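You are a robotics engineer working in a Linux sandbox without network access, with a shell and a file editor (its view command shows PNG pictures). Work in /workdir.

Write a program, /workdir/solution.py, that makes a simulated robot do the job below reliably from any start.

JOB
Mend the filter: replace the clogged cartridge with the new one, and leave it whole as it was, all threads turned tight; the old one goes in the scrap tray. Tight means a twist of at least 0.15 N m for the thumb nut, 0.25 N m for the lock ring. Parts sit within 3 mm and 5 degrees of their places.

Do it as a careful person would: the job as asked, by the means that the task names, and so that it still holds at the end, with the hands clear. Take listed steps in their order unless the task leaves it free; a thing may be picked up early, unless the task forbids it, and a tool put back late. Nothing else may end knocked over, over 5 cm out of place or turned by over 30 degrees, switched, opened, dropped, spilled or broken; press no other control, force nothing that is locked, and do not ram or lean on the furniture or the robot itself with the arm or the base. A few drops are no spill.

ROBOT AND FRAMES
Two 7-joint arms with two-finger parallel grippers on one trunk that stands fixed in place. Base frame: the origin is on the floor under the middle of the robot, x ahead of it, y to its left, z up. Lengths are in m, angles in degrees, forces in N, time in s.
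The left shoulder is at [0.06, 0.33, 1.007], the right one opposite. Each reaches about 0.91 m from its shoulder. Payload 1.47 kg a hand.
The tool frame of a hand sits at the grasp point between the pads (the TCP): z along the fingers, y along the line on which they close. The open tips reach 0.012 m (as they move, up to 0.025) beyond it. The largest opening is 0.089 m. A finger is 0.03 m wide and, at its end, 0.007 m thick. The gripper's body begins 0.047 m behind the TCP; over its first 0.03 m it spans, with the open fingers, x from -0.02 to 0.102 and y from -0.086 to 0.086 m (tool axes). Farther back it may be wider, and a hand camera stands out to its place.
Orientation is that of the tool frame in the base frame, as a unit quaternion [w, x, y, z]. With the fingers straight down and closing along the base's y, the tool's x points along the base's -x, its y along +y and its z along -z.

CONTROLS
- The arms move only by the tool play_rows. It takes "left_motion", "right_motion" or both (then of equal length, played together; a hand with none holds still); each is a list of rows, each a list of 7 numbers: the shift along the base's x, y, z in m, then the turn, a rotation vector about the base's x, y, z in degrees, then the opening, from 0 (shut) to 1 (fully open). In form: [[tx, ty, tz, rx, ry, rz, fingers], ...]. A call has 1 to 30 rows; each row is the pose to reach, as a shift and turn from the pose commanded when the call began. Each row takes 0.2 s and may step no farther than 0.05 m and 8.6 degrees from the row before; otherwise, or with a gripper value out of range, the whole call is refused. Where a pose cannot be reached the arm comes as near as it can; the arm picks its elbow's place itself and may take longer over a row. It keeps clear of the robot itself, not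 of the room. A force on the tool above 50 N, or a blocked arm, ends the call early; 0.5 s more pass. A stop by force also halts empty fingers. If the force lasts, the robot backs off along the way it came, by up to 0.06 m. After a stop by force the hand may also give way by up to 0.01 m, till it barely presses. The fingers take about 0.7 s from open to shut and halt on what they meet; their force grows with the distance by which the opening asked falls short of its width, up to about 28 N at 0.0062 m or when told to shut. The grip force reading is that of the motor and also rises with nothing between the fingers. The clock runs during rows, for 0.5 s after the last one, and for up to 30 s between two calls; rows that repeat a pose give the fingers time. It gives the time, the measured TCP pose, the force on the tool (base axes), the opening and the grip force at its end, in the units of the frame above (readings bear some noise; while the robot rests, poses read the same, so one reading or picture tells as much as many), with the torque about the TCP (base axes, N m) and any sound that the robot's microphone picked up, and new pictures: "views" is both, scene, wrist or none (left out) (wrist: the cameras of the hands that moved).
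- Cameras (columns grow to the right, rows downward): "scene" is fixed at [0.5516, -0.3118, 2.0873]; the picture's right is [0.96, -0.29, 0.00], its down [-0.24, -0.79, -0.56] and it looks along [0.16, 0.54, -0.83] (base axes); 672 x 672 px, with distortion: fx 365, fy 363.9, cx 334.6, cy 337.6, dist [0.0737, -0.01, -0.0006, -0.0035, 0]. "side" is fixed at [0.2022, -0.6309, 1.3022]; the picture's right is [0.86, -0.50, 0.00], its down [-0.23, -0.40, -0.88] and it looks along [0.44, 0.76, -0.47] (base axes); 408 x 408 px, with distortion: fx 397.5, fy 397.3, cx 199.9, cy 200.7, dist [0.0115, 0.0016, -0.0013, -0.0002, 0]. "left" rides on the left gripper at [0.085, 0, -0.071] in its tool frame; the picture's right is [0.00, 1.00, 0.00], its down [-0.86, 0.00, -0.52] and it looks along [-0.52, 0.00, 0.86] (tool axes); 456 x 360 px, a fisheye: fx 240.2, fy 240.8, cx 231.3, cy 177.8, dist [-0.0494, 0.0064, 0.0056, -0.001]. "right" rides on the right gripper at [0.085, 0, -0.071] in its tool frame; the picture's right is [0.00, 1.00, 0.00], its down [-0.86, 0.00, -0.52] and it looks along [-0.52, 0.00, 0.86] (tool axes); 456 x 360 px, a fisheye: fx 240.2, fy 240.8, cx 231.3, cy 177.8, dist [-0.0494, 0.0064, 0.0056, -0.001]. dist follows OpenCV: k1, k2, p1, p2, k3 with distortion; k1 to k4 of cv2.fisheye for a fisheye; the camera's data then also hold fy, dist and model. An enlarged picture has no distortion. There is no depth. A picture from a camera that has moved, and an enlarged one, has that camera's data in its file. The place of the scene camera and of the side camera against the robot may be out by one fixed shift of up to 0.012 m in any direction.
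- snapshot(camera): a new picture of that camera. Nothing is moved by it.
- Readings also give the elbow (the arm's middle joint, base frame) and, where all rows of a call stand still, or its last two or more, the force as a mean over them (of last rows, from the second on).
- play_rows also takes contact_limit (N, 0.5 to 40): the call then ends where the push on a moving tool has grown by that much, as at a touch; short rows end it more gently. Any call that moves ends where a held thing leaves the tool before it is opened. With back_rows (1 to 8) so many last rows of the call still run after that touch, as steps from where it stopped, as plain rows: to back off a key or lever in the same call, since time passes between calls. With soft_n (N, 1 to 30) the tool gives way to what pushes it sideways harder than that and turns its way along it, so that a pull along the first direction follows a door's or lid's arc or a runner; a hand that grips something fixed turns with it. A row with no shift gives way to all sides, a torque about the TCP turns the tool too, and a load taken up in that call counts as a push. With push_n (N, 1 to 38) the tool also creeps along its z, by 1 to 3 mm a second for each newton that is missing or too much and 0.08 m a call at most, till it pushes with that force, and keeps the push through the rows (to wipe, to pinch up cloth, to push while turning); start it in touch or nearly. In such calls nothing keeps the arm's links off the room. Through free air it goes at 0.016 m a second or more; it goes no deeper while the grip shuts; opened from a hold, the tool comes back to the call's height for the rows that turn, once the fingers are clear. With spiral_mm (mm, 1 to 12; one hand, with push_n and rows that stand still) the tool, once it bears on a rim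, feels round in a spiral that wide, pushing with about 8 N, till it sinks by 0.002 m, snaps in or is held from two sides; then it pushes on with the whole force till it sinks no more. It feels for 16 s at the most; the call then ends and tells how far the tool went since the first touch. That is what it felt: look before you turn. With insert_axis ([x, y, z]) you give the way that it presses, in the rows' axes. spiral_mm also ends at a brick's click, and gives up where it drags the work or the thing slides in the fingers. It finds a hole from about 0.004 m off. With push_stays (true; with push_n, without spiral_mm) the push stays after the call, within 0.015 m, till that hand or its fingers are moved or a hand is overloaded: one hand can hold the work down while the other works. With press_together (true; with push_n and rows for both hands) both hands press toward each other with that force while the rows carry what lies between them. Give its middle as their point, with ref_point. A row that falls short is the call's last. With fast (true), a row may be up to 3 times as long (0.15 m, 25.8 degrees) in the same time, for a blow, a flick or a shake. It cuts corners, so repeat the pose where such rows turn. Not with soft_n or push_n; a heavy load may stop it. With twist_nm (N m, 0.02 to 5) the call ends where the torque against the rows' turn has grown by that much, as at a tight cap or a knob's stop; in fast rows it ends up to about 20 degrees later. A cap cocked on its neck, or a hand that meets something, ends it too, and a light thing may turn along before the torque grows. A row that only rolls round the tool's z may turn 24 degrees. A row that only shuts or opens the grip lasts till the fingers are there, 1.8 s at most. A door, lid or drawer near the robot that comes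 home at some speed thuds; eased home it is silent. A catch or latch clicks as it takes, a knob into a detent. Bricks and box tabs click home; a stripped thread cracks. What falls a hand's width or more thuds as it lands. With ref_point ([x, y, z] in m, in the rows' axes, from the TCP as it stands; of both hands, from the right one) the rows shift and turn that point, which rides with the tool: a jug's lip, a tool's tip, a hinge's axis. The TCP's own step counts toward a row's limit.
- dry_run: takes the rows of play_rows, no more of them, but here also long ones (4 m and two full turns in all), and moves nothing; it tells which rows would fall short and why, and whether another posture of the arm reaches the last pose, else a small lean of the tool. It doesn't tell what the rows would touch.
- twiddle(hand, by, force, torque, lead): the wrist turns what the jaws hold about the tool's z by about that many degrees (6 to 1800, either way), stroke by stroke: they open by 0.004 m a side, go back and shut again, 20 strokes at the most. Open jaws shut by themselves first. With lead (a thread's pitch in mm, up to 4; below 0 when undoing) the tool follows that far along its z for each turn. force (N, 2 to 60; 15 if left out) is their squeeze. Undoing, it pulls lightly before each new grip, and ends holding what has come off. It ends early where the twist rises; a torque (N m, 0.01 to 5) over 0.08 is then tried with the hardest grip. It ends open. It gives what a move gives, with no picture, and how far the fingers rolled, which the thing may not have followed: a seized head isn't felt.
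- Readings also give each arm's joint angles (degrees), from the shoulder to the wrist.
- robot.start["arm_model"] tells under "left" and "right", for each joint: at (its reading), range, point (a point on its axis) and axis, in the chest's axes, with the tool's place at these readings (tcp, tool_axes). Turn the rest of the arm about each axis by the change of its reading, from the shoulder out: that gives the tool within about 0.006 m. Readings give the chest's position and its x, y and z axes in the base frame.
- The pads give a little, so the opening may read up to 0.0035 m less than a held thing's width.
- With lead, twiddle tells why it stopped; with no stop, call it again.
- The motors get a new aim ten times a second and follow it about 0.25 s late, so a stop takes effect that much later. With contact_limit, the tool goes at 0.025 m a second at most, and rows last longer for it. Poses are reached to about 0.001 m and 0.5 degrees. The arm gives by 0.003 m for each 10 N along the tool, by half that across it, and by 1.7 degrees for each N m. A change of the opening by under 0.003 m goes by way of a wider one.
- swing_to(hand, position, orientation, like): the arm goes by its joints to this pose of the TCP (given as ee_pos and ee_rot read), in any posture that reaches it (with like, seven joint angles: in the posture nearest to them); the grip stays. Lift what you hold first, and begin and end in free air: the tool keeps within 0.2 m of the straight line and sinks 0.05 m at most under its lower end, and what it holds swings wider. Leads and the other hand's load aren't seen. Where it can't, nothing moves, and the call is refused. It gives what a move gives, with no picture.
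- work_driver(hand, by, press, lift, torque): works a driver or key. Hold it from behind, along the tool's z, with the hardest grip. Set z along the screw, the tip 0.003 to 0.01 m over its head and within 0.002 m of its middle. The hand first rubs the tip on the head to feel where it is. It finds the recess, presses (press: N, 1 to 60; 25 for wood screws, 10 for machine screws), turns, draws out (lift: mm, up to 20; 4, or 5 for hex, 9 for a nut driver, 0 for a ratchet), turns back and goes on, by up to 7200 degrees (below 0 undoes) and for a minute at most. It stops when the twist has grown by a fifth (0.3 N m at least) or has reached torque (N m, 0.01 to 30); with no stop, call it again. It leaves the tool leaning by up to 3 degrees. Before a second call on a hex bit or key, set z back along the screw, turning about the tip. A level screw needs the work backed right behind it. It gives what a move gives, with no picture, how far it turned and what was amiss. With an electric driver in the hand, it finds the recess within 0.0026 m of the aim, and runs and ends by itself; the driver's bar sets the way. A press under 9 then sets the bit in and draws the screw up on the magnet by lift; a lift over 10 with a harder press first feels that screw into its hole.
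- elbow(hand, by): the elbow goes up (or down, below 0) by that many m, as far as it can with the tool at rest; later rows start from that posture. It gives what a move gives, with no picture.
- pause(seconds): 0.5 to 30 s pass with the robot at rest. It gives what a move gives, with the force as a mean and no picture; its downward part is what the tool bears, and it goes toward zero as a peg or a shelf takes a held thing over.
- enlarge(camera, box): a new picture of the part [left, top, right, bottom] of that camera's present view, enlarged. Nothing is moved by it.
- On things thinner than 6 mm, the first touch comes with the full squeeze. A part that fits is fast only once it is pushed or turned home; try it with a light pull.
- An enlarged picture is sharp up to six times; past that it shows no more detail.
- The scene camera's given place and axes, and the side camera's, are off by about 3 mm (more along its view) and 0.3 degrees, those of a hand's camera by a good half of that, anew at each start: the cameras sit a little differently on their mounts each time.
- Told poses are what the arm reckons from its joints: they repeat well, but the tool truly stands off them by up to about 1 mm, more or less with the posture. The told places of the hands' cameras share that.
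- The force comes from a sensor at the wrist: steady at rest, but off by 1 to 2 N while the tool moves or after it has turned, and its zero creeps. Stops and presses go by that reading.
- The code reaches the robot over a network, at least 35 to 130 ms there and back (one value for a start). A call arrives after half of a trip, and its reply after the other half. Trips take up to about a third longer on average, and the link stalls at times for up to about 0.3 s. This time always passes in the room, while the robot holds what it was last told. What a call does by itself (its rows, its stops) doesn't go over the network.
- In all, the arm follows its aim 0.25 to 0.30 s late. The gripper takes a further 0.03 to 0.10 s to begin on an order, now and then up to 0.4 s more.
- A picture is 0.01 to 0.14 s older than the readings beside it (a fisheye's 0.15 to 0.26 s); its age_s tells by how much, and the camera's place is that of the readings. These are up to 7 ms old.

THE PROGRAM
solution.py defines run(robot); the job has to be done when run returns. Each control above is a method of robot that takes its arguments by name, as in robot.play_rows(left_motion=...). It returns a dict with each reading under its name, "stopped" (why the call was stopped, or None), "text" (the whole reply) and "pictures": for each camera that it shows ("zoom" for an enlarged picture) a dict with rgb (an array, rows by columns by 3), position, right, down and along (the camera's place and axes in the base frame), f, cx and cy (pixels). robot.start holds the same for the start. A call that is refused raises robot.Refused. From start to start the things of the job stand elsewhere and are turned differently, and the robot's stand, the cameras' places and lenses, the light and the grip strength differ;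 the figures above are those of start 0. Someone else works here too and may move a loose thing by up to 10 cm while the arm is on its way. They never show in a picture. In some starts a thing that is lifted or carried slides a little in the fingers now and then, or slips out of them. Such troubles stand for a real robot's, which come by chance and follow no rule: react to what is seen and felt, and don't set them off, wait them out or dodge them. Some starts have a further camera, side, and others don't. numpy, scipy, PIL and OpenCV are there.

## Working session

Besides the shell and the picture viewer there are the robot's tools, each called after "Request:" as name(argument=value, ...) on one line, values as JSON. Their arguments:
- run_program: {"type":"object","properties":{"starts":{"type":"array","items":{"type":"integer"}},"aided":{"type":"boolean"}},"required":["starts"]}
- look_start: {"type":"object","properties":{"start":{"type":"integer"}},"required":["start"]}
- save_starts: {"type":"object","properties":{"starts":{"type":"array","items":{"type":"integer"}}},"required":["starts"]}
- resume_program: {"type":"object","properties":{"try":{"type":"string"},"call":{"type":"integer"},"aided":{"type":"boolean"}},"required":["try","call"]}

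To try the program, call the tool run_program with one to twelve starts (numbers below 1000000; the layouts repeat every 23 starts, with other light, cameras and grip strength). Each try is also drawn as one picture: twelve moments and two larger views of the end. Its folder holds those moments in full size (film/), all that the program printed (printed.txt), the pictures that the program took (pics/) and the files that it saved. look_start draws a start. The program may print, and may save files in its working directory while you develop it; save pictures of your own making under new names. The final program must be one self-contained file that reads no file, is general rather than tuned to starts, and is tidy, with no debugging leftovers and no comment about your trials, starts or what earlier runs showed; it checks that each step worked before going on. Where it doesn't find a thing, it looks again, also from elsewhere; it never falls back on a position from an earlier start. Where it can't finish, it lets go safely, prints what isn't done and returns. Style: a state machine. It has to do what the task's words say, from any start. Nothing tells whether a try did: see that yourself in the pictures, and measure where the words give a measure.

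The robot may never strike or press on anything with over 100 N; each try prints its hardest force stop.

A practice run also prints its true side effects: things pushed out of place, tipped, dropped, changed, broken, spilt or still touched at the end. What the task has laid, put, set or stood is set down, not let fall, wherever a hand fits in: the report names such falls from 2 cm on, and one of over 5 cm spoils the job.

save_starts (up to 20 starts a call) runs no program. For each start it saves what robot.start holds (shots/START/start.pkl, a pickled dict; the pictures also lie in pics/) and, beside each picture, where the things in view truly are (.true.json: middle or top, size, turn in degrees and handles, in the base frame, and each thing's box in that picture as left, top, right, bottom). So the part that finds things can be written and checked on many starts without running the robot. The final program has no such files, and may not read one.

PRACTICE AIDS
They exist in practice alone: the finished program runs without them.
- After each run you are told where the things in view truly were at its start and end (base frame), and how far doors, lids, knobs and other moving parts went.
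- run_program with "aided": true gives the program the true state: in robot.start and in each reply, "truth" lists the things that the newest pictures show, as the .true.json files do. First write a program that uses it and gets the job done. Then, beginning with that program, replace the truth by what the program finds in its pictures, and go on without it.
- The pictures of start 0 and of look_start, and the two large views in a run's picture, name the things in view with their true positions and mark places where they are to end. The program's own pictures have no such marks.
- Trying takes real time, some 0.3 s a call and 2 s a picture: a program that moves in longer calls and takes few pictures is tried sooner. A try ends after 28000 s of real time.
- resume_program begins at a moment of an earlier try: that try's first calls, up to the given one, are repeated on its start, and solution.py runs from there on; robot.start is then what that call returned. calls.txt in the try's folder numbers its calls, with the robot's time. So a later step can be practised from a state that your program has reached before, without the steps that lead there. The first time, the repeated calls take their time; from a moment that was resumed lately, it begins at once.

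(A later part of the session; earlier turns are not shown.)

```bash
cd /workdir; cat dev/p3_bench.py dev/p4_hand.py
```

```text
# ---------------------------------------------------------------------------------------------
# The bench and what stands on it
# ---------------------------------------------------------------------------------------------

CELL = 0.0025
CORNER = np.array([0.30, -0.60])


def plan_points(z):
    """A level grid over the bench."""
    cells = np.dstack(np.indices((340, 600))) * CELL + CORNER
    return np.dstack([cells, np.full(cells.shape[:2], z)])


def plan_view(picture, z):
    """The tones of a wide picture on the grid, and where it shows them clear of the fingers."""
    points = plan_points(z)
    local = (points - picture.origin) @ picture.axes.T
    seen = (local[..., 1] < 0.14 * local[..., 2]) & (np.hypot(local[..., 0], local[..., 1]) < 1.35 * local[..., 2])
    return picture.sample(picture.tones, points), seen & picture.inside(picture.project(points))


def patches(mask, depth, width):
    """The connected patches of a mask that are at least that deep and wide, the largest first."""
    kernel = np.ones((int(depth / CELL) | 1, int(width / CELL) | 1), np.uint8)
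    opened = cv2.morphologyEx(mask.astype(np.uint8), cv2.MORPH_OPEN, kernel)
    count, labels = cv2.connectedComponents(opened)
    return sorted((labels == label for label in range(1, count)), key=np.sum, reverse=True)


def block_round(patch, bottom, top):
    """The smallest block that covers a patch of the grid."""
    centre, size, heading = cv2.minAreaRect(np.argwhere(patch).astype(np.float32))
    return Block(at_height(CORNER + CELL * np.array(centre), (bottom + top) / 2),
                 np.array([*(CELL * np.array(size)), top - bottom]) / 2, heading)


class Bench:
    """The table, the mat, the instruction card, the tray, the filter's head and the loose parts."""

    def __init__(self, picture):
        self.level = MAT_TOP
        tones, seen = plan_view(picture, self.level)
        warmth = (np.clip(tones[..., 0] + 0.5, 0, 1.4) * 180).astype(np.uint8)
        threshold, _ = cv2.threshold(warmth[seen], 0, 1, cv2.THRESH_OTSU)
        wood = seen & (warmth > threshold)
        solid_wood = np.any(patches(wood, 0.01, 0.04), axis=0)
        self.table = cv2.fillConvexPoly(np.zeros(seen.shape, np.uint8), cv2.convexHull(
            np.argwhere(solid_wood)[:, ::-1].astype(np.int32)), 1).astype(bool)
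        things = patches(self.table & seen & ~solid_wood, 0.07, 0.07)
        if not things:
            raise Setback("the mat is not in view")
        self.mat = block_round(things[0], self.level - MAT_THICKNESS, self.level)
        self.tone = np.median(tones[things[0]], axis=0)
        behind = (self.mat.beside(plan_points(self.level)) > 0.02) & (plan_points(0)[..., 0] > self.mat.centre[0])
        self.card = [step for patch in patches(self.table & seen & behind & ~solid_wood, 0.015, 0.09)[:1]
                     for step in self.ramp(patch)]
        self.tray = self.find_tray(picture)
        self.axis = self.find_filter(picture)
        self.heading = 0.0
        self.parts = {}

    def ramp(self, patch):
        """Steps that enclose a card which leans back from the near edge of a patch."""
        points = plan_points(self.level)[patch]
        back = min((block_round(patch, 0, 0).heading + 90 * quarter for quarter in range(4)),
                   key=lambda heading: abs(wrap(heading)))
        depth, side = points @ direction(back), points @ direction(back + 90)
        foot = depth.min() * direction(back) + (side.min() + side.max()) / 2 * direction(back + 90)
        return [Block(at_height(foot + (0.2 + 0.03 * step) * direction(back), self.level),
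                      np.array([0.2, np.ptp(side) / 2, 0.065 * (step + 1)]), back) for step in range(4)]

    def find_tray(self, picture):
        """The red tray, or None if it is not wholly in view."""
        tones, seen = plan_view(picture, self.level + 0.025)
        for patch in patches(seen & coloured("red", tones - self.tone), 0.005, 0.005)[:1]:
            tray = block_round(patch, self.level, self.level + 0.03)
            if 0.048 < min(tray.half[:2]) and 0.058 < max(tray.half[:2]) < 0.085:
                return tray
        return None

    def find_filter(self, picture):
        """Roughly where the filter stands, from the blue of its ring and head."""
        points = plan_points(self.level + RING.seat)
        tones, seen = plan_view(picture, points[0, 0, 2])
        blue = seen & coloured("blue", tones - self.tone) & (self.mat.beside(points) < 0)
        blur = cv2.GaussianBlur(blue.astype(np.float32), (0, 0), 0.02 / CELL)
        if blur.max() < 0.1:
            raise Setback("the filter is not in view")
        return at_height(points.reshape(-1, 3)[blur.argmax()], 0.0)

    def find_plate(self, picture):
        """Set the heading of the filter's plate, along which its fittings lie, from the plate's edges."""
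        matcher = EdgeMatcher(picture, self.plate.centre)
        marks = np.linspace(-1, 1, 25)
        rim = np.array([(m, s, 1) for s in (-1, 1) for m in marks] + [(s, m, 1) for s in (-1, 1) for m in marks])

        def agreement(heading):
            plate = replace(self.plate, heading=heading)
            points = plate.centre + (rim * plate.half) @ plate.axes.T
            tangents = np.repeat(plate.axes.T[:2], len(rim) // 2, axis=0)
            return matcher.agreement(points, matcher.normals(points, tangents), 3.0).mean()

        self.heading = max(range(0, 180, 2), key=agreement)

    def seated(self, kind):
        """The part where it belongs on the filter."""
        return Part(kind, at_height(self.axis, self.level + kind.seat), UP)

    @property
    def plate(self):
        return Block(at_height(self.axis, self.level + 0.006), np.array([0.08, 0.055, 0.006]), self.heading)

    @property
    def head(self):
        """Solids that enclose the filter's fittings, its head and all that is built up on it."""
        return [Block(at_height(self.axis, self.level + 0.022), np.array([0.055, 0.013, 0.022]), self.heading),
                Part(replace(RING, length=0.076), at_height(self.axis, self.level + 0.038), UP),
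                self.seated(DOME)]

    @property
    def tray_walls(self):
        tray = self.tray
        return [Block(tray.centre + sign * (tray.half[i] - 0.003) * tray.axes[:, i],
                      np.where(np.arange(3) == i, 0.003, tray.half), tray.heading)
                for i, sign in product((0, 1), (-1, 1))]

    def on_filter(self, part):
        return gap(part.centre, self.axis) < 0.015

    def obstacles(self, without=None):
        """All that stands up from the bench, but for one part."""
        loose = [part for kind, part in self.parts.items() if kind is not without and not self.on_filter(part)]
        return [*self.head, *self.tray_walls, *self.card, *loose]

    def support(self, points, margin=0.0):
        """The height of what lies under the points, its edges widened by the margin."""
        height = np.full(np.shape(points)[:-1], self.level - MAT_THICKNESS)
        for block, top in ((self.mat, self.level), (self.tray, self.level + 0.004), (self.plate, self.plate.top)):
            height = np.where(block.beside(points) < margin, top, height)
        return height

    def resting(self, kind, point, axis):
        """The part as it would rest at that place."""
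        part = Part(kind, point, axis)
        return replace(part, centre=at_height(point, self.support(point) + part.depth))

    def colour_share(self, part, picture):
        tones = picture.sample(picture.tones, skin(part, picture.origin)[None])[0]
        return coloured(part.kind.colour, tones - self.tone).mean()

    def hints(self, picture, kind, count=6):
        """Places in a wide picture with that part's colour and with edges that run in all directions."""
        points = plan_points(self.level)
        tones, seen = plan_view(picture, self.level)
        weight = np.where(self.plate.beside(points) < 0.015, 0.4, 1.0) * (seen & self.table)
        weight[abs(self.mat.beside(points)) < 0.008] *= 0.3
        for step in self.card[:1]:
            weight[step.beside(points) < 0.01] = 0
        sight = (picture.origin - points) / (picture.origin[2] - self.level)
        for solid, rise in [*product(self.head, np.arange(0, 0.17, 0.02)), *product(self.tray_walls, (0, 0.015, 0.03))]:
            near = np.linalg.norm(points + rise * sight - solid.centre, axis=2) < 0.09
            weight[near] *= solid.distance((points + rise * sight)[near]) > 0.006
        gx, gy = (cv2.Sobel(tones, cv2.CV_32F, *order) / 8 for order in ((1, 0), (0, 1)))
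        weight = weight / ((gx * gx + gy * gy).sum(2) + 0.05 ** 2)
        blur = 0.9 * kind.radius / CELL
        xx, xy, yy = (cv2.GaussianBlur(weight * (a * b).sum(2), (0, 0), blur) for a, b in ((gx, gx), (gx, gy), (gy, gy)))
        colour = cv2.GaussianBlur(coloured(kind.colour, tones - self.tone).astype(float), (0, 0), blur)
        evidence = (xx + yy - np.hypot(xx - yy, 2 * xy)) * np.minimum(colour, 0.25) * 4
        for _ in range(count):
            if evidence.max() < 0.015:
                return
            place = points.reshape(-1, 3)[evidence.argmax()]
            evidence[np.linalg.norm(points - place, axis=2) < 0.05] = 0
            yield place


# ---------------------------------------------------------------------------------------------
# The hand
# ---------------------------------------------------------------------------------------------

FULLY_OPEN = 0.089
FINGERTIP = 0.025
PAD = 0.017


@dataclass(frozen=True)
class Pose:
    """A tool pose with a level closing line.

    At pitch 0 the fingers point level along the heading, with the camera on top. At pitch 90 they
    point down, with the camera on the heading's side.
    """
    position: np.ndarray
    heading: float
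    pitch: float

    @cached_property
    def axes(self):
        level, sine, cosine = direction(self.heading), np.sin(np.radians(self.pitch)), np.cos(np.radians(self.pitch))
        x, z = sine * level + cosine * UP, cosine * level - sine * UP
        return np.column_stack([x, np.cross(z, x), z])

    def shifted(self, shift):
        return replace(self, position=self.position + shift)

    def at(self, z):
        return replace(self, position=at_height(self.position, z))

    def place(self, points):
        """Points given in tool axes, in the room."""
        return self.position + points @ self.axes.T

    def to_room(self, part):
        return replace(part, centre=self.place(part.centre), axis=self.axes @ part.axis)

    def to_tool(self, part):
        return replace(part, centre=(part.centre - self.position) @ self.axes, axis=part.axis @ self.axes)


def pose_with(tool_point, point, heading, pitch):
    """The pose that brings a point given in tool axes to a point in the room."""
    pose = Pose(point, heading, pitch)
    return pose.shifted(-pose.axes @ tool_point)


@lru_cache
def hand_shape(opening):
    """Points on the fingers, the gripper's body, the camera and the wrist, in tool axes."""
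    inner = opening / 2
    boxes = [((-0.015, 0.015), (inner, inner + 0.008), (0.0, FINGERTIP)),
             ((-0.015, 0.015), (inner, inner + 0.018), (-0.045, 0.0)),
             ((-0.020, 0.020), (0.0, max(0.052, inner + 0.042)), (-0.090, -0.045)),
             ((-0.038, 0.038), (0.0, 0.052), (-0.170, -0.080)),
             ((-0.060, -0.030), (0.0, 0.025), (-0.120, -0.075)),
             ((0.020, 0.080), (0.0, 0.015), (-0.130, -0.085)),
             ((0.068, 0.103), (0.0, 0.018), (-0.100, -0.058)),
             ((-0.055, 0.055), (0.0, 0.060), (-0.300, -0.170))]
    points = []
    for box in boxes:
        marks = [np.linspace(low, high, min(7, 2 + int((high - low) / 0.012))) for low, high in box]
        points += [p for p in product(*marks) if any(value in ends for value, ends in zip(p, box))]
    return np.vstack([points, np.multiply(points, [1, -1, 1])])


class Hand:
    """One arm. It keeps track of the commanded pose, of which the rows are offsets, and of its load."""

    def __init__(self, robot, side):
        self.robot, self.side, self.reply = robot, side, robot.start
        self.shoulder = np.add(robot.start["chest position"], robot.start["arm_model"][side]["point"][0])
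        self.opening = FULLY_OPEN
        self.mount = np.zeros(6)
        self.load = None
        self.pose = Pose(np.zeros(3), 0.0, 90.0)
        self.take_measured_pose()
        self.lens = robot.start["pictures"][side]
        self.lens_place = (self.lens["position"] - self.aim) @ self.aim_axes
        self.lens_axes = {key: self.lens[key] @ self.aim_axes for key in ("right", "down", "along")}

    def read(self, name):
        return np.array(self.reply[f"{self.side}_{name}"], float)

    @property
    def position(self):
        return self.read("ee_pos")

    @property
    def axes(self):
        return Rotation.from_quat(np.roll(self.read("ee_rot"), -1)).as_matrix()

    @property
    def width(self):
        return float(self.read("gripper_width"))

    def outward(self, point):
        return heading_of(point - self.shoulder)

    def spare_reach(self, pose):
        """How much the arm has to spare; its wrist is behind the TCP and off the tool's axis."""
        x, y, z = (pose.place(-0.247 * UP) - self.shoulder) @ pose.axes
        return 0.649 - np.hypot(np.hypot(x, y) - 0.076, z)

    def take_measured_pose(self):
        self.aim, self.aim_axes = self.position, self.axes
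        x, y, z = self.aim_axes.T
        heading = self.pose.heading + wrap(heading_of(y) + 90 - self.pose.heading)
        self.pose = Pose(self.aim, heading, np.degrees(np.arctan2(-z[2], x[2])))

    def rows(self, poses, opening):
        rows, last = [], np.zeros(3)
        for pose in poses:
            turn = Rotation.from_matrix(pose.axes @ self.aim_axes.T).as_rotvec(degrees=True)
            if np.linalg.norm(turn - last) > 180:
                turn = turn - 360 * unit(turn)
            last = turn
            rows.append([*map(float, pose.position - self.aim), *map(float, turn), opening / FULLY_OPEN])
        return {f"{self.side}_motion": rows}

    def steps(self, waypoints, stride, turn):
        """Poses from the present one through the waypoints, with a short rest at each."""
        poses, start = [], self.pose
        for goal in waypoints:
            shift = goal.position - start.position
            swivel, tilt = goal.heading - start.heading, goal.pitch - start.pitch
            count = int(max(np.linalg.norm(shift) / stride, np.hypot(swivel, tilt) / turn)) + 1
            poses += [Pose(start.position + share * shift, start.heading + share * swivel, start.pitch + share * tilt)
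                      for share in np.arange(1, count + 1) / count] + [goal]
            start = goal
        return poses

    def reaches(self, waypoints):
        """Whether the arm, from its present posture, can follow these waypoints."""
        return "fall short" not in self.robot.dry_run(**self.rows(self.steps(waypoints, 0.4, 45), self.opening))["text"]

    def play(self, poses, **limits):
        """Play poses as rows. Tells whether one of the limits (of force or twist) ended the motion."""
        for first in range(0, len(poses), 30):
            batch = poses[first:first + 30]
            self.reply = self.robot.play_rows(**self.rows(batch, self.opening), **limits)
            stopped = self.reply["stopped"]
            if stopped or "out of reach" in self.reply["text"]:
                self.take_measured_pose()
            else:
                self.pose, self.aim, self.aim_axes = batch[-1], batch[-1].position, batch[-1].axes
                self.correct_drift()
            if self.load and ("left the tool" in (stopped or "") or self.width < self.load.kind.radius):
                raise Setback(f"the {self.load.kind.name} slipped out")
            if stopped and limits:
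                return True
            if stopped or np.linalg.norm(self.aim - batch[-1].position) > 0.004:
                raise Setback(f"the {self.side} arm did not get there")
        return False

    def correct_drift(self):
        """Each landing is a little off, so the aim takes only a share of what is measured in free air."""
        if np.linalg.norm(self.read("contact_force")) < 2.5:
            self.aim = self.aim + 0.3 * (self.position - self.aim)
            error = Rotation.from_matrix(self.axes @ self.aim_axes.T).as_rotvec()
            self.aim_axes = Rotation.from_rotvec(0.3 * error).as_matrix() @ self.aim_axes

    def move(self, *waypoints, stride=0.035, turn=8.0, **limits):
        return self.play(self.steps(waypoints, stride, turn), **limits)

    def feel(self, goal, force=4.0, stride=0.005):
        """Move gently; tells whether a touch came first."""
        return self.move(goal, stride=stride, contact_limit=force)

    def set_opening(self, opening):
        self.opening = min(opening, FULLY_OPEN)
        self.play([self.pose])

    def release(self, opening):
        self.load = None
        self.set_opening(opening)

    def swing(self, pose, posture):
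        """Go by the joints, to take up the posture nearest to the given joint angles."""
        quaternion = np.roll(Rotation.from_matrix(pose.axes).as_quat(), 1)
        self.reply = self.robot.swing_to(hand=self.side, position=pose.position.tolist(),
                                         orientation=quaternion.tolist(), like=list(posture))
        self.pose, self.aim, self.aim_axes = pose, pose.position, pose.axes
        if self.reply["stopped"] or np.linalg.norm(self.position - pose.position) > 0.004:
            self.take_measured_pose()
            raise Setback(f"the {self.side} arm did not get there")

    def snapshot(self):
        return Picture(self.robot.snapshot(camera=self.side)["pictures"][self.side], self.axes, self.mount)

    def look(self, point, radius):
        """An enlarged picture of all that is within the radius of a point."""
        told = {key: self.axes @ axis for key, axis in self.lens_axes.items()}
        wide = Picture({**self.lens, **told, "position": self.position + self.axes @ self.lens_place},
                       self.axes, self.mount)
        half = int(np.clip(1000 * radius * wide.scale(point), 30, 150))
        middle = np.clip(wide.project(point), half, np.array(wide.rgb.shape[1::-1]) - half).astype(int)
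        reply = self.robot.enlarge(camera=self.side, box=[*(middle - half).tolist(), *(middle + half).tolist()])
        return Picture(reply["pictures"]["zoom"], self.axes, self.mount)

    def calibrate(self, pictures, tips):
        """Find how the camera sits, from sightings of one point at a known height. Gives that point."""
        pixels = [picture.project(tip) for picture, tip in zip(pictures, tips)]

        def misfit(values):
            misses = [values[2:5] / 0.002, values[5:] / np.radians(0.2)]
            for picture, pixel, tip in zip(pictures, pixels, tips):
                picture.remount(values[2:])
                misses.append((picture.project(at_height(values, tip[2])) - pixel) / picture.scale(tip) / 0.15)
            return np.concatenate(misses)

        values = least_squares(misfit, np.r_[np.mean(tips, axis=0)[:2], self.mount], x_scale=0.001).x
        self.mount = values[2:]
        return at_height(values, 0.0)
```

```bash
cd /workdir; sed -n 1,380p dev/p5_job.py
```

```text
# ---------------------------------------------------------------------------------------------
# Finding, taking and setting down parts
# ---------------------------------------------------------------------------------------------

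OVERVIEWS = [Pose(np.array(place), 0.0, 60.0) for place in
             ([0.53, 0.18, 1.12], [0.58, 0.42, 1.12], [0.56, -0.05, 1.12], [0.42, 0.18, 1.16])]
OVER_HAND = (15, -20, 0, 100, 0, 50, 15)
FROM_THE_SIDE = (82, 101, -67, 138, 18, -59, 88)
RIGHT_REST = np.array([0.30, -0.42, 1.15])
UPRIGHT = 8.0
RING_HANG = 0.0105


def clear_opening(kind):
    return 2 * kind.radius + (0.016 if kind.flat else 0.022)


def ring_of(dome, hang=0.0):
    """The lock ring round the dome's mouth."""
    return Part(RING, dome.point(-1) + (RING.length / 2 - hang) * dome.axis, dome.axis)


class Worker:
    """The skills of one hand at the bench."""

    def __init__(self, hand, bench):
        self.hand, self.bench = hand, bench

    def room(self, pose, opening, without=None):
        """The least distance of the hand from all that stands on the bench; -1 if it is too low."""
        points = pose.place(hand_shape(opening))
        low = points[points[:, 2] < self.bench.level + 0.02]
        if (low[:, 2] < self.bench.support(low, 0.003) + 0.001).any():
            return -1.0
        return min(solid.distance(points[points[:, 2] < solid.top + 0.03]).min(initial=1.0)
                   for solid in self.bench.obstacles(without))

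    def over(self, pose):
        """The pose raised so that hand and load pass over the filter."""
        lowest = pose.place(hand_shape(0.0))[:, 2].min()
        if self.hand.load:
            load = pose.to_room(self.hand.load)
            lowest = min(lowest, load.centre[2] - load.depth - 0.005 - RING_HANG * (load.kind is DOME))
        return pose.shifted(UP * max(0.0, self.bench.seated(DOME).top + 0.012 - lowest))

    def route(self, goal):
        """Up, across and down; or straight on, if the goal is next to the hand."""
        start = self.hand.pose
        if gap(start.position, goal.position) < 0.02 and np.abs(start.axes - goal.axes).max() < 0.2:
            return [goal]
        return [self.over(start), self.over(goal), goal]

    def choose(self, options, opening, without):
        """Of (cost, pose) pairs, the handiest pose that is in reach and clear of all things."""
        ranked = []
        for cost, pose in options:
            spare = min(self.hand.spare_reach(pose), self.hand.spare_reach(self.over(pose)))
            room = self.room(pose, opening, without) if spare > 0.004 else -1.0
            if room > 0.003:
                sideways = abs(pose.heading - self.hand.outward(pose.position)) / 150
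                ranked.append((cost + sideways + 100 * max(0.0, 0.03 - room) + 30 * max(0.0, 0.03 - spare), pose))
        ranked.sort(key=lambda pair: pair[0])
        return next((pose for _, pose in ranked[:10] if self.hand.reaches(self.route(pose))), None)

    def overview(self, pose=OVERVIEWS[0]):
        self.hand.move(self.over(self.hand.pose), self.over(self.hand.pose).at(1.03))
        self.hand.swing(pose, OVER_HAND)
        return self.hand.snapshot()

    def recognise(self, kind, picture, place):
        """The part near that place, standing or lying; its score falls if its colour is wrong."""
        axes = [UP, *(direction(heading) for heading in range(0, 180, 15))]
        guesses = [self.bench.resting(kind, place, axis) for axis in axes]
        guesses = [replace(guess, centre=picture.behind(place, guess.centre[2])) for guess in guesses]
        part = locate(guesses, picture, 0.02 + kind.length / 3)
        part.score *= min(1.0, self.bench.colour_share(part, picture) / 0.4)
        return part

    def search(self, kind):
        """Look over the bench for a part, from several places if need be."""
        for pose in OVERVIEWS:
            picture, best = self.overview(pose), None
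            self.bench.tray = self.bench.find_tray(picture) or self.bench.tray
            for place in self.bench.hints(picture, kind):
                part = self.recognise(kind, self.hand.look(place, 0.05 + kind.length / 2), place)
                best = max(best or part, part, key=lambda candidate: candidate.score)
                if best.score > 0.55:
                    break
            if best and best.score > 0.33:
                self.bench.parts[kind] = best
                return best
        raise Setback(f"the {kind.name} is nowhere to be seen")

    def sight(self, part):
        """Look closely at a part and note where it is. Gives None, and forgets it, if it is not there."""
        mark = ring_of(part) if part.kind is DOME else part
        found = locate([mark], self.hand.look(mark.centre, mark.kind.radius + mark.kind.length / 4 + 0.025), 0.015)
        if found.score < 0.3:
            self.bench.parts.pop(part.kind, None)
            return None
        self.bench.parts[part.kind] = replace(part, centre=part.centre + found.centre - mark.centre, axis=found.axis)
        return self.bench.parts[part.kind]

    def grip_on(self, part, heading, pitch):
        """The pose in which the pads meet the part, with the fingertips clear of what it rests on."""
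        kind = part.kind
        axis = part.axis if part.tilt < 60 or part.axis @ direction(heading) > 0 else -part.axis
        corner = 0.009 * np.sign(pitch - 90) if kind.flat else 0.0
        pose = pose_with(np.array([corner, 0.0, PAD]), part.centre + kind.hold * axis, heading, pitch)
        tips = pose.place(hand_shape(clear_opening(kind)))
        tips = tips[np.argsort(tips[:, 2])[:12]]
        return pose.shifted(UP * max(0.0, (self.bench.support(tips, 0.003) + 0.0015 - tips[:, 2]).max()))

    def grips(self, part):
        """The ways to take a loose part, with their costs; a lying one is best taken so that it can be stood up."""
        outward = self.hand.outward(part.centre)
        if part.tilt < UPRIGHT:
            headings = outward + np.arange(-135, 136, 15)
            costs = {90: 0.0, 75: 4.0, 60: 5.0} if part.kind.flat else {70: 0.0, 55: 0.5, 45: 1.0, 90: 0.5}
        else:
            headings = [outward + wrap(heading_of(part.axis) + half - outward) for half in (0, 180)]
            costs = {120: 0.0, 110: 0.5, 100: 5.0, 90: 5.0, 70: 5.0, 50: 5.5}
        return [(cost, self.grip_on(part, heading, pitch)) for heading in headings for pitch, cost in costs.items()]

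    def take(self, part, grip):
        """From above it, lower the open fingers round a part and shut them."""
        hand, kind = self.hand, part.kind
        hand.set_opening(clear_opening(kind))
        touched = hand.feel(grip) and hand.position[2] > grip.position[2] + 0.003
        if not touched:
            hand.set_opening(0.0)
        if touched or abs(hand.width - 2 * kind.radius + 0.001) > 0.004:
            self.bench.parts.pop(kind, None)
            hand.set_opening(clear_opening(kind))
            raise Setback(f"the fingers missed the {kind.name}")
        load = hand.pose.to_tool(part)
        hand.load = replace(load, centre=load.centre * [1, 0, 1], axis=unit(load.axis * [1, 0, 1]))
        self.bench.parts.pop(kind, None)

    def pick(self, kind):
        """Take a part from where it is, after a close look unless it is on the filter."""
        hand, bench = self.hand, self.bench
        for _ in range(4):
            part = bench.parts.get(kind) or self.search(kind)
            if bench.on_filter(part):
                part = replace(part, centre=at_height(bench.axis, part.centre[2]))
                grip = self.grip_on(part, hand.outward(part.centre), 90 if kind.flat else 50 if kind is OLD else 70)
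                hand.move(*self.route(self.over(grip)))
                return self.take(part, grip)
            grip = self.choose(self.grips(part), clear_opening(kind), kind)
            if grip is None:
                bench.parts.pop(kind)
                raise Setback(f"the {kind.name} cannot be reached")
            hand.set_opening(clear_opening(kind))
            hand.move(*self.route(grip.shifted(0.055 * UP)))
            seen = self.sight(part)
            if seen and gap(seen.centre, part.centre) < 0.012:
                swivel = wrap(heading_of(seen.axis) - heading_of(part.axis)) if part.tilt > UPRIGHT else 0.0
                grip = self.grip_on(seen, grip.heading + swivel, grip.pitch)
                hand.move(grip.shifted(0.055 * UP))
                return self.take(seen, grip)
        raise Setback(f"the {kind.name} keeps eluding the hand")

    def lift(self):
        """Raise the load, at first gently, in case something holds it."""
        if self.hand.feel(self.hand.pose.shifted(0.015 * UP), force=9.0):
            kind = self.hand.load.kind
            self.bench.parts[kind] = self.hand.pose.to_room(self.hand.load)
            self.hand.release(clear_opening(kind))
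            raise Setback(f"the {kind.name} does not come free")
        self.hand.move(self.over(self.hand.pose), stride=0.025)

    def setting(self, place, heading, pitch):
        """The pose that has the load resting at that place, or as near to resting as the fingers let it."""
        load = self.hand.load
        resting = self.bench.resting(load.kind, place, Pose(place, heading, pitch).axes @ load.axis)
        pose = pose_with(load.centre, resting.centre, heading, pitch)
        floor = resting.centre[2] - resting.depth
        return pose.shifted(UP * max(0.0, floor + 0.0012 - pose.place(hand_shape(0.0))[:, 2].min()))

    def parking_places(self):
        """Free places on the mat, with their costs: best are those near the filter but clear of all things."""
        bench = self.bench
        places = plan_points(bench.level + 0.005)[::8, ::8].reshape(-1, 3)
        places = places[(bench.mat.beside(places) < -0.035) & (bench.tray.beside(places) > 0.04)]
        room = np.min([solid.distance(places) for solid in bench.obstacles()], axis=0)
        plate, edge = bench.plate.beside(places), -bench.mat.beside(places)
        far = np.linalg.norm((places - self.hand.shoulder)[:, :2], axis=1)
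        costs = (30 * np.maximum(0, 0.1 - room) + 30 * np.maximum(0, 0.06 - edge) + 30 * np.maximum(0, 0.06 - plate)
                 + 40 * np.maximum(0, far - 0.64) + 3 * np.linalg.norm(places - bench.axis, axis=1))
        return [(costs[i], places[i]) for i in np.argsort(costs) if room[i] > 0.04 and plate[i] > 0.035][:40]

    def set_down(self, pose):
        """Lower the load till it rests, let go, and look that it stayed."""
        hand, kind = self.hand, self.hand.load.kind
        hand.move(*self.route(pose.shifted(0.03 * UP)))
        hand.feel(pose.shifted(-0.012 * UP), force=3.0, stride=0.003)
        part = pose.to_room(hand.load)
        hand.release(clear_opening(kind))
        hand.move(pose.shifted(0.055 * UP), stride=0.02)
        axis = UP if part.tilt < (50 if kind.flat else 15) else part.axis
        self.sight(self.bench.resting(kind, part.centre, axis))

    def park(self):
        """Set the load down on the mat: upright if the grip allows it, else lying so that the next grip does."""
        hand, load = self.hand, self.hand.load
        axis = load.axis if load.axis[0] > 0 else -load.axis
        hand.load = replace(load, axis=axis)
        upright_pitch = np.degrees(np.arctan2(-axis[2], axis[0]))
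        pitch = max(upright_pitch, 45.0 if load.kind.flat else 27.0)
        swivels = (-135, -90, -45, 0, 45, 90, 135)
        if pitch - upright_pitch > (46 if load.kind.flat else 9):
            pitch, swivels = hand.pose.pitch, (-110, -70, 70, 110)
        pose = self.choose([(cost, self.setting(place, hand.outward(place) + swivel, pitch))
                            for cost, place in self.parking_places() for swivel in swivels],
                           clear_opening(load.kind), None)
        if pose is None:
            raise Setback(f"there is no room for the {load.kind.name}")
        self.set_down(pose)

    def scrap(self):
        """Set the load down in the tray, after a fresh look at where that is."""
        hand, bench = self.hand, self.bench
        outward = hand.outward(bench.tray.centre)
        hand.move(*self.route(self.over(Pose(bench.tray.centre - 0.14 * direction(outward), outward, hand.pose.pitch))))
        bench.tray = bench.find_tray(hand.snapshot()) or bench.tray
        outward = hand.outward(bench.tray.centre)
        pose = self.choose([(40 * short, self.setting(bench.tray.centre - short * direction(outward), outward + swivel,
                                                      hand.pose.pitch))
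                            for short in (0.0, 0.012, 0.024) for swivel in range(-90, 91, 15)], clear_opening(OLD), None)
        if pose is None:
            return self.park()
        self.set_down(pose)

    def find_axis(self, picture):
        """Note where the rod is; the mat may have crept."""
        tip = locate([self.bench.seated(TIP)], picture, 0.005)
        if tip.score > 0.55:
            self.bench.axis = at_height(tip.centre, 0.0)

    def measure_load(self, picture, hang):
        """The load, in tool axes, as a picture shows it; the dome is told by its ring."""
        pose = self.hand.pose
        load = pose.to_room(self.hand.load)
        load.centre += self.hand.position - pose.position
        mark = ring_of(load, hang) if load.kind is DOME else load
        found = locate([mark], picture, 0.006)
        return replace(self.hand.load, centre=self.hand.load.centre + (found.centre - mark.centre) @ pose.axes,
                       score=found.score)

    def thread_on(self, kind, rise=0.0, insist=False):
        """Take a standing part and lower it over the rod, to a rise over its seat. Tells whether it got there."""
        hand, bench = self.hand, self.bench
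        self.pick(kind)
        load = hand.pose.to_room(hand.load)
        if load.tilt > UPRIGHT or (kind.flat and hand.pose.pitch < 85):
            self.lift()
            return False
        taken = self.measure_load(hand.look(load.centre, kind.radius + kind.length / 4 + 0.02), 0.0)
        hand.load = taken
        self.lift()
        seat, outward = bench.seated(kind), hand.outward(bench.axis)
        aside = (0.012 + (RING if kind is DOME else kind).radius) * direction(outward)
        hover = self.over(pose_with(taken.centre, seat.centre - aside, outward, hand.pose.pitch))
        hand.move(*self.route(hover))
        picture = hand.look(bench.seated(TIP).centre - aside / 2 + 0.02 * UP, 0.035 + kind.length / 4)
        self.find_axis(picture)
        held = self.measure_load(picture, RING_HANG)
        slid = np.linalg.norm(held.centre - taken.centre) > (0.002 if kind.flat else 0.003)
        if (slid or held.score < 0.5 * taken.score) and not insist:
            return False
        goal = pose_with(held.centre, bench.seated(kind).centre + rise * UP, outward, hand.pose.pitch)
        hand.move(goal.at(hover.position[2]))
        if not hand.feel(goal.shifted(0.012 * UP)):
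            hand.feel(goal.shifted(-0.001 * UP), force=5.0, stride=0.002)
        if hand.position[2] > goal.position[2] + 0.0035:
            hand.move(self.over(hand.pose), stride=0.02)
            return False
        return True

    def let_go_on_filter(self):
        kind = self.hand.load.kind
        self.hand.release(clear_opening(kind))
        self.bench.parts[kind] = self.bench.seated(kind)
        self.hand.move(self.over(self.hand.pose), stride=0.025)

    def dome_height(self):
        """The height of the dome's top, felt with shut fingertips."""
        hand = self.hand
        pose = pose_with(FINGERTIP * UP, self.bench.seated(DOME).point(1), hand.outward(self.bench.axis), 90.0)
        hand.move(*self.route(pose.shifted(0.015 * UP)))
        hand.set_opening(0.0)
        if not hand.feel(pose.shifted(-0.012 * UP), force=3.0, stride=0.002):
            raise Setback("the dome is not where it was seen")
        height = hand.position[2] - FINGERTIP + 0.0005
        hand.move(pose.shifted(0.015 * UP))
        return height


# ---------------------------------------------------------------------------------------------
# Turning threads
# ---------------------------------------------------------------------------------------------

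@dataclass(frozen=True)
class Thread:
    """A screwed part. needed is the twist that counts as tight, torque the twist that is aimed at."""
    kind: Kind
    lead: float
    turns: float
    needed: float
    torque: float
    pitch: float
    speed: float


NUT_THREAD = Thread(NUT, 0.00125, 6.0, 0.15, 0.32, 90.0, 22.0)
RING_THREAD = Thread(RING, 0.0025, 2.0, 0.25, 0.52, 10.0, 8.0)


class Wrench:
    """The hand on a screwed part, turning it stroke by stroke between two headings."""

    def __init__(self, worker, thread, undone):
        self.worker, self.hand, self.thread, self.undone = worker, worker.hand, thread, undone
        outward = self.hand.outward(worker.bench.axis)
        self.low, self.high = outward - 135, outward + 135

    def pose(self, heading, undone=None):
        """The grip at that heading, with the part undone by so many degrees."""
        thread = self.thread
        rise = thread.lead * np.clip((self.undone if undone is None else undone) / 360, 0, thread.turns + 0.3)
        centre = self.worker.bench.seated(thread.kind).centre + rise * UP
        if thread.kind is RING:
            return pose_with(0.006 * UP, centre + 0.0065 * UP, heading, thread.pitch)
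        return pose_with(PAD * UP, centre + thread.kind.hold * UP, heading, thread.pitch)

    def limit_to_free_side(self):
        """Narrow the strokes to where the hand, lying low, clears the things round the filter."""
        outward = self.hand.outward(self.worker.bench.axis)
        loose = [solid for solid in self.worker.bench.obstacles() if gap(solid.centre, self.worker.bench.axis) > 0.01]

        def is_free(heading):
            points = self.pose(heading).place(hand_shape(clear_opening(RING)))
            return min(solid.distance(points).min() for solid in loose) > 0.012

        runs = [list(run) for free, run in groupby(outward + np.arange(-20, 61, 5), is_free) if free]
        widest = max(runs, key=len, default=[outward])
        self.low, self.high = widest[0], widest[-1]

    def limit_to_reach(self):
        """Narrow the strokes to what the arm reaches from its present posture."""
        while self.high > self.low and not self.hand.reaches([self.pose(self.low - 3)]):
            self.low += 5
        while self.high > self.low and not self.hand.reaches([self.pose(self.high + 3)]):
            self.high -= 5

    def swivel(self, heading, gripped, press=0.0, speed=None, **limits):
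        """Turn the hand round the rod. Tells whether a limit ended it."""
        start, undone = self.hand.pose.heading, self.undone
        count = int(abs(heading - start) / (speed or self.thread.speed)) + 1
        poses = [self.pose(start + turn, undone + gripped * turn).shifted(-press * UP)
                 for turn in np.linspace(0, heading - start, count + 1)]
        stopped = self.hand.play([*poses, poses[-1]], **limits)
        self.undone += gripped * (self.hand.pose.heading - start)
        return stopped

    def regrip(self, heading):
        kind = self.thread.kind
        self.hand.release(2 * kind.radius + (0.012 if kind is NUT else 0.02))
        self.swivel(heading, gripped=False)
        self.hand.set_opening(0.0)
        if abs(self.hand.width - 2 * kind.radius + 0.001) > 0.004:
            raise Setback(f"the fingers missed the {kind.name}")

    def comes_free(self):
        """Pull lightly, and go back."""
        hand, pose = self.hand, self.hand.pose
        before = hand.read("contact_force")[2]
        hand.move(pose.shifted(0.003 * UP))
        pull = hand.read("contact_force")[2]
```

```bash
cd /workdir; sed -n 380,700p dev/p5_job.py; cat dev/harness.py dev/showfit.py dev/mont.py
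```

```text
        pull = hand.read("contact_force")[2]
        hand.move(pose)
        return pull > -3.0 and before - pull < 4.5

    def undo(self):
        """Ends with the free part in the fingers."""
        full = 360 * self.thread.turns
        while self.undone < 1.5 * full:
            self.regrip(self.low)
            if self.swivel(self.high, gripped=True, twist_nm=1.5):
                raise Setback(f"the {self.thread.kind.name} does not turn")
            if self.undone > full - 30 and self.comes_free():
                return
        raise Setback(f"the {self.thread.kind.name} does not come off")

    def twist(self):
        return self.hand.read("wrist_torque")[2]

    def snug(self):
        """Turn on in small steps. Tells whether the twist got to its aim, or to where the fingers slip."""
        slipping = slack = 0
        while self.hand.pose.heading > self.low - 3 and slack < 4:
            self.swivel(self.hand.pose.heading - 2, gripped=True)
            slipping = slipping + 1 if self.twist() > 1.35 * self.thread.needed else 0
            slack = slack + 1 if self.twist() < 0.4 * self.thread.needed else 0
            if self.twist() > self.thread.torque or slipping > 10:
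                return True
        return False

    def tighten(self):
        """Screw the part home; the first strokes press it on to the thread's start."""
        full = 360 * self.thread.turns
        while self.undone > -0.6 * full:
            if self.hand.opening > 0 or self.hand.pose.heading < self.low + 10:
                self.regrip(self.high)
            press = 0.0007 if self.undone > full - 300 else 0.0
            speed = self.thread.speed / (2 if self.undone < self.high - self.low + 40 else 1)
            if self.swivel(self.low, True, press, speed, twist_nm=0.7 * self.thread.needed + 0.03) and self.snug():
                return
        raise Setback(f"the {self.thread.kind.name} does not get tight")


# ---------------------------------------------------------------------------------------------
# The job
# ---------------------------------------------------------------------------------------------

class State(Enum):
    SURVEY = auto()
    CALIBRATE = auto()
    UNDO_RING = auto()
    PARK_DOME = auto()
    UNDO_NUT = auto()
    PARK_NUT = auto()
    PARK_DISC = auto()
    SCRAP_OLD = auto()
    FIT_NEW = auto()
    FIT_DISC = auto()
    FIT_NUT = auto()
    TIGHTEN_NUT = auto()
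    FIT_DOME = auto()
    TIGHTEN_RING = auto()
    CHECK = auto()
    DONE = auto()


class Job:
    """The state machine: each state is the method of its name and gives the next state."""

    MOST_VISITS = 10

    def __init__(self, robot):
        self.robot = robot
        self.hand, self.other_hand = Hand(robot, "left"), Hand(robot, "right")
        self.bench = self.worker = None
        self.visits = Counter()
        self.undone = {NUT: 0.0, RING: 0.0}

    def run(self):
        state = State.SURVEY
        while state is not State.DONE and self.visits[state] < self.MOST_VISITS:
            self.visits[state] += 1
            try:
                state = getattr(self, state.name.lower())()
            except (Setback, self.robot.Refused) as setback:
                print(f"{state.name}: {setback}")
                self.recover()
        if state is State.DONE:
            print("The filter is mended.")
        else:
            print("Not done:", ", ".join(step.name for step in State if state.value <= step.value < State.DONE.value))

    def recover(self):
        """Empty the hand and bring it up clear of the work."""
        hand = self.hand
        try:
            if hand.load and hand.width < hand.load.kind.radius:
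                kind = hand.load.kind
                if gap(hand.pose.to_room(hand.load).centre, self.bench.axis) < 0.01:
                    self.bench.parts[kind] = self.bench.seated(kind)
                hand.release(clear_opening(kind))
            if not hand.load and hand.opening == 0:
                hand.release(hand.width + 0.016)
            if self.worker:
                hand.move(self.worker.over(hand.pose), stride=0.02)
            if hand.load:
                self.worker.park()
        except (Setback, self.robot.Refused) as setback:
            print(f"While clearing the hand: {setback}")

    def survey(self):
        other = self.other_hand
        other.move(replace(other.pose, position=RIGHT_REST))
        self.hand.swing(OVERVIEWS[(self.visits[State.SURVEY] - 1) % len(OVERVIEWS)], OVER_HAND)
        picture = self.hand.snapshot()
        bench = Bench(picture)
        if bench.tray is None:
            raise Setback("the tray is not in view")
        close = self.hand.look(at_height(bench.axis, bench.level + 0.1), 0.09)
        nut = locate([bench.seated(NUT)], close, 0.045)
        if nut.score * min(1.0, bench.colour_share(nut, close) / 0.3) < 0.3:
            raise Setback("the filter was not recognised")
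        bench.axis = at_height(nut.centre, 0.0)
        bench.find_plate(picture)
        bench.parts = {kind: bench.seated(kind) for kind in (DOME, NUT, DISC, OLD)}
        self.bench, self.worker = bench, Worker(self.hand, bench)
        self.worker.search(NEW)
        return State.CALIBRATE

    def calibrate(self):
        """Feel the height of the work, and find the rod and the camera's true place from four sides."""
        hand, bench = self.hand, self.bench
        bench.level += self.worker.dome_height() - bench.seated(DOME).top
        pictures, tips = [], []
        for swivel, pitch in ((0, 90), (110, 90), (-110, 90), (0, 60)):
            pose = Pose(bench.seated(DOME).point(1) + 0.035 * UP, hand.outward(bench.axis) + swivel, pitch)
            hand.move(pose, turn=22.0 if pitch == hand.pose.pitch else 8.0)
            picture = hand.look(bench.seated(NUT).centre, 0.028)
            nut = locate([bench.seated(NUT)], picture, 0.012)
            tip = locate([Part(TIP, nut.point(1), UP)], picture, 0.0016)
            if min(nut.score, tip.score) < 0.4:
                raise Setback("the rod's tip was not recognised")
            pictures.append(picture)
            tips.append(tip.centre)
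        bench.axis = hand.calibrate(pictures, tips)
        bench.parts.update({kind: bench.seated(kind) for kind in (DOME, NUT, DISC, OLD)})
        return State.UNDO_RING

    def work_ring(self, action):
        """Bring the hand to the ring from the side, do the action, and go back to working from above."""
        hand, worker = self.hand, self.worker
        wrench = Wrench(worker, RING_THREAD, self.undone[RING])
        wrench.limit_to_free_side()
        grip = wrench.pose((wrench.low + wrench.high) / 2)
        aloft = grip.shifted(-0.1 * direction(grip.heading)).at(1.02)
        hand.move(worker.over(hand.pose).at(1.03))
        hand.set_opening(0.078)
        hand.swing(aloft, FROM_THE_SIDE)
        try:
            hand.move(grip.at(0.97), grip.shifted(0.04 * UP), stride=0.025)
            if hand.feel(grip):
                raise Setback("something is in the way of the grip on the ring")
            wrench.limit_to_reach()
            if wrench.high - wrench.low < 20:
                raise Setback("there is no room to turn the ring")
            action(wrench)
        finally:
            self.undone[RING] = wrench.undone
            hand.release(0.078)
            hand.move(hand.pose.at(0.97), aloft, stride=0.025)
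            hand.swing(Pose(at_height(self.bench.axis, 1.03) - 0.06 * AHEAD, hand.outward(self.bench.axis), 70.0),
                       OVER_HAND)

    def undo_ring(self):
        self.work_ring(Wrench.undo)
        return State.PARK_DOME

    def take_off(self, kind):
        """One move toward having the part stand on the mat. Tells whether it does."""
        if not self.hand.load:
            self.worker.pick(kind)
        self.worker.lift()
        self.worker.park()
        return kind in self.bench.parts and self.bench.parts[kind].tilt < UPRIGHT

    def park_dome(self):
        return State.UNDO_NUT if self.take_off(DOME) else State.PARK_DOME

    def over_nut(self):
        """A wrench on the nut, with the fingers round it."""
        wrench = Wrench(self.worker, NUT_THREAD, self.undone[NUT])
        if not self.hand.load:
            grip = wrench.pose(self.hand.outward(self.bench.axis))
            self.hand.set_opening(clear_opening(NUT))
            self.hand.move(*self.worker.route(self.worker.over(grip)))
            self.worker.find_axis(self.hand.look(self.bench.seated(TIP).centre, 0.025))
            if self.hand.feel(wrench.pose(grip.heading)):
                raise Setback("something is in the way of the grip on the nut")
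        return wrench

    def undo_nut(self):
        wrench = self.over_nut()
        try:
            wrench.undo()
        finally:
            self.undone[NUT] = wrench.undone
        self.hand.load = Part(NUT, (PAD + NUT.hold) * UP, -UP)
        del self.bench.parts[NUT]
        return State.PARK_NUT

    def park_nut(self):
        return State.PARK_DISC if self.take_off(NUT) else State.PARK_NUT

    def park_disc(self):
        return State.SCRAP_OLD if self.take_off(DISC) else State.PARK_DISC

    def is_scrapped(self):
        old = self.bench.parts.get(OLD) or self.worker.search(OLD)
        return self.bench.tray.beside(old.centre) < -0.012 and old.centre[2] - old.depth < self.bench.level + 0.012

    def scrap_old(self):
        if self.is_scrapped():
            return State.FIT_NEW
        self.worker.pick(OLD)
        self.worker.lift()
        self.worker.scrap()
        return State.SCRAP_OLD

    def put_on(self, kind, state, rise=0.0):
        """One try at getting the part on to the rod; if it does not go, it is parked to be taken afresh."""
        if self.worker.thread_on(kind, rise, insist=self.visits[state] > 2):
            return True
        self.worker.park()
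        return False

    def fit_new(self):
        if not self.put_on(NEW, State.FIT_NEW):
            return State.FIT_NEW
        self.worker.let_go_on_filter()
        return State.FIT_DISC

    def fit_disc(self):
        if not self.put_on(DISC, State.FIT_DISC):
            return State.FIT_DISC
        self.worker.let_go_on_filter()
        return State.FIT_NUT

    def fit_nut(self):
        if not self.put_on(NUT, State.FIT_NUT, NUT_THREAD.lead * NUT_THREAD.turns):
            return State.FIT_NUT
        self.undone[NUT] = 360 * NUT_THREAD.turns
        return State.TIGHTEN_NUT

    def tighten_nut(self):
        wrench = self.over_nut()
        try:
            wrench.tighten()
        finally:
            self.undone[NUT] = wrench.undone
        self.hand.release(clear_opening(NUT))
        self.bench.parts[NUT] = self.bench.seated(NUT)
        return State.FIT_DOME

    def fit_dome(self):
        if not self.put_on(DOME, State.FIT_DOME):
            return State.FIT_DOME
        self.worker.let_go_on_filter()
        self.undone[RING] = 360 * RING_THREAD.turns
        return State.TIGHTEN_RING

    def tighten_ring(self):
        self.work_ring(Wrench.tighten)
        return State.CHECK

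    def check(self):
        if abs(self.worker.dome_height() - self.bench.seated(DOME).top) > 0.0025:
            print("The dome does not sit as it did.")
        self.worker.overview()
        return State.DONE


def run(robot):
    Job(robot).run()


# ---- development harness (not part of the final program) ----
import pickle as _pickle, time as _time, sys as _sys, traceback as _tb
np.set_printoptions(precision=4, suppress=True, linewidth=220)
_LOG = []
_FITS = []
_CFG = dict(drop=None, stop=None)
def _log(*a):
    with open('log.txt', 'a') as f: print(*a, file=f)
class _Proxy:
    def __init__(s, robot):
        s._r = robot; s.start = robot.start; s.Refused = robot.Refused; s.n = 0; s.t = 0; s.truth = {}
    def __getattr__(s, name):
        f = getattr(s._r, name)
        def call(**k):
            fr = _sys._getframe(1); who = []
            while fr and len(who) < 7:
                if fr.f_code.co_name not in ('run', '_run', 'play', '<genexpr>', '<lambda>', 'wrapper'): who.append(fr.f_code.co_name)
                fr = fr.f_back
                if fr and fr.f_code.co_name == '_run': break
            try: r = f(**k)
            except s.Refused as e:
                _log('REFUSED', name, e, k); raise
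            s.n += 1
            tag = f"{s.n:3d} {name[:5]} {'<'.join(who[:4])}"
            if r.get('truth'):
                s.truth = {t['name']: t for t in r['truth']}
            if 'left_ee_pos' in r:
                side = 'right' if 'right_motion' in k or k.get('hand') == 'right' else 'left'
                s.t = r['t']; R = Rotation.from_quat(np.roll(r[side + '_ee_rot'], -1)).as_matrix()
                extra = [l for l in r['text'].split('\n') if not l.startswith(('left_', 'right_', 't:', 'chest', 'left joints', 'right joints'))]
                _log(f"{tag} t={r['t']} p={r[side+'_ee_pos']} h={wrap(heading_of(R[:,1])+90):.1f} a={np.degrees(np.arctan2(-R[2,2],R[2,0])):.1f} F={r[side+'_contact_force']} Tz={r[side+'_wrist_torque'][2]} w={r[side+'_gripper_width']} q={np.round(r[side+'_joint angles']).astype(int).tolist()}", *[e[:170] for e in extra])
            elif name == 'dry_run': _log(tag, r['text'][:200])
            else: _log(tag, k)
            return r
        return call
_NAMES = {'lock ring': 'lock ring', 'dome': 'filter dome', 'thumb nut': 'thumb nut', 'end disc': 'end disc', 'clogged cartridge': 'clogged cartridge', 'new cartridge': 'new cartridge', "rod's tip": 'filter head'}
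_locate = locate
def locate(guesses, picture, reach):
    t0 = _time.time(); p = _locate(guesses, picture, reach); t = _P.truth.get(_NAMES[p.kind.name])
    err = '' if not t else f"true={t['centre']} tilt {t['tilt']} err={((p.centre-t['centre'])*1000).round(1)}"
    _log(f"      FIT#{len(_FITS)} {p.kind.name} c={p.centre} tilt={p.tilt:.0f} hd={heading_of(p.axis):.0f} score={p.score:.2f} moved={1000*gap(p.centre,guesses[0].centre):.1f} {err} {_time.time()-t0:.1f}s")
    _FITS.append(dict(n=_P.n, data=picture.data, tool=picture.tool_axes, mount=_J.hand.mount.copy(), guesses=[(g.kind.name, g.centre, g.axis) for g in guesses], reach=reach, found=(p.centre, p.axis, p.score), truth=dict(_P.truth), tone=_J.bench.tone if _J.bench else None))
    return p
def _wrap_state(name):
    f = getattr(Job, name)
    def wrapper(self):
        _log('=====', name, 't', _P.t, 'call', _P.n)
        if _CFG['stop'] == name: raise KeyboardInterrupt
        try: return f(self)
        except Exception as e:
            _log('!!!!!', name, type(e).__name__, e); raise
    setattr(Job, name, wrapper)
for _s in State:
    if _s is not State.DONE: _wrap_state(_s.name.lower())
def _run(robot):
    global _P, _J
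    t0 = _time.time(); _P = _Proxy(robot); _J = Job(_P)
    try: _J.run()
    except KeyboardInterrupt: pass
    except Exception: _log(_tb.format_exc()); print(_tb.format_exc()[-600:])
    finally:
        _pickle.dump(_FITS, open('fits.pkl', 'wb'))
        print('visits', {k.name: v for k, v in _J.visits.items() if v > 1 + (k is State.SCRAP_OLD)}, 'real', round(_time.time() - t0))
run = _run
# showfit.py RUN cols h i j k ...   draws fits
import sys,pickle
exec(open('/workdir/dev/final.py').read())
sys.path.insert(0,'/workdir/dev'); from mont import mont
KINDS={k.name:k for k in (RING,DOME,NUT,DISC,OLD,NEW,TIP)}
def pic_of(f): return Picture(f['data'],f['tool'],f['mount'])
def draw(pic,parts,col=(0,255,0),text=''):
    im=pic.rgb[...,::-1].astype(np.uint8).copy()
    for part in parts:
        for u,v in pic.project(outline(part,pic.origin)[0]): cv2.circle(im,(int(u*4+.5),int(v*4+.5)),3,col,-1,shift=2)
    cv2.putText(im,text,(3,14),0,0.45,(0,255,255),1)
    return im
def fits(run): return pickle.load(open(f'/workdir/runs/{run}/fits.pkl','rb'))
if __name__=='__main__':
    ims=[]
    for a in sys.argv[3:]:
        if '_' in a: F=fits(a); run=a; continue
        f=F[int(a)]; p=Part(KINDS[f['guesses'][0][0]],*f['found']); ims.append(draw(pic_of(f),[p],text=f"{run[-5:]}#{a} {p.kind.name} {p.score:.2f}"))
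    mont(ims,'/workdir/v/a.jpg',int(sys.argv[1]),int(sys.argv[2]))
import sys,cv2,numpy as np
def mont(fs,out,cols,h=400,label=True):
    ims=[]
    for f in fs:
        im=cv2.imread(f) if isinstance(f,str) else f
        im=cv2.resize(im,(int(im.shape[1]*h/im.shape[0]),h),interpolation=cv2.INTER_AREA if im.shape[0]>h else cv2.INTER_CUBIC)
        if label and isinstance(f,str): cv2.putText(im,f.split('/')[-1][:-4],(4,16),0,0.5,(0,255,255),1)
        ims.append(im)
    rows=[np.hstack(ims[i:i+cols]) for i in range(0,len(ims),cols)]
    W=max(r.shape[1] for r in rows)
    cv2.imwrite(out,np.vstack([np.pad(r,((0,0),(0,W-r.shape[1]),(0,0))) for r in rows]))
if __name__=='__main__':
    mont(sys.argv[3:],'/workdir/v/a.jpg',int(sys.argv[1]),int(sys.argv[2]))
```

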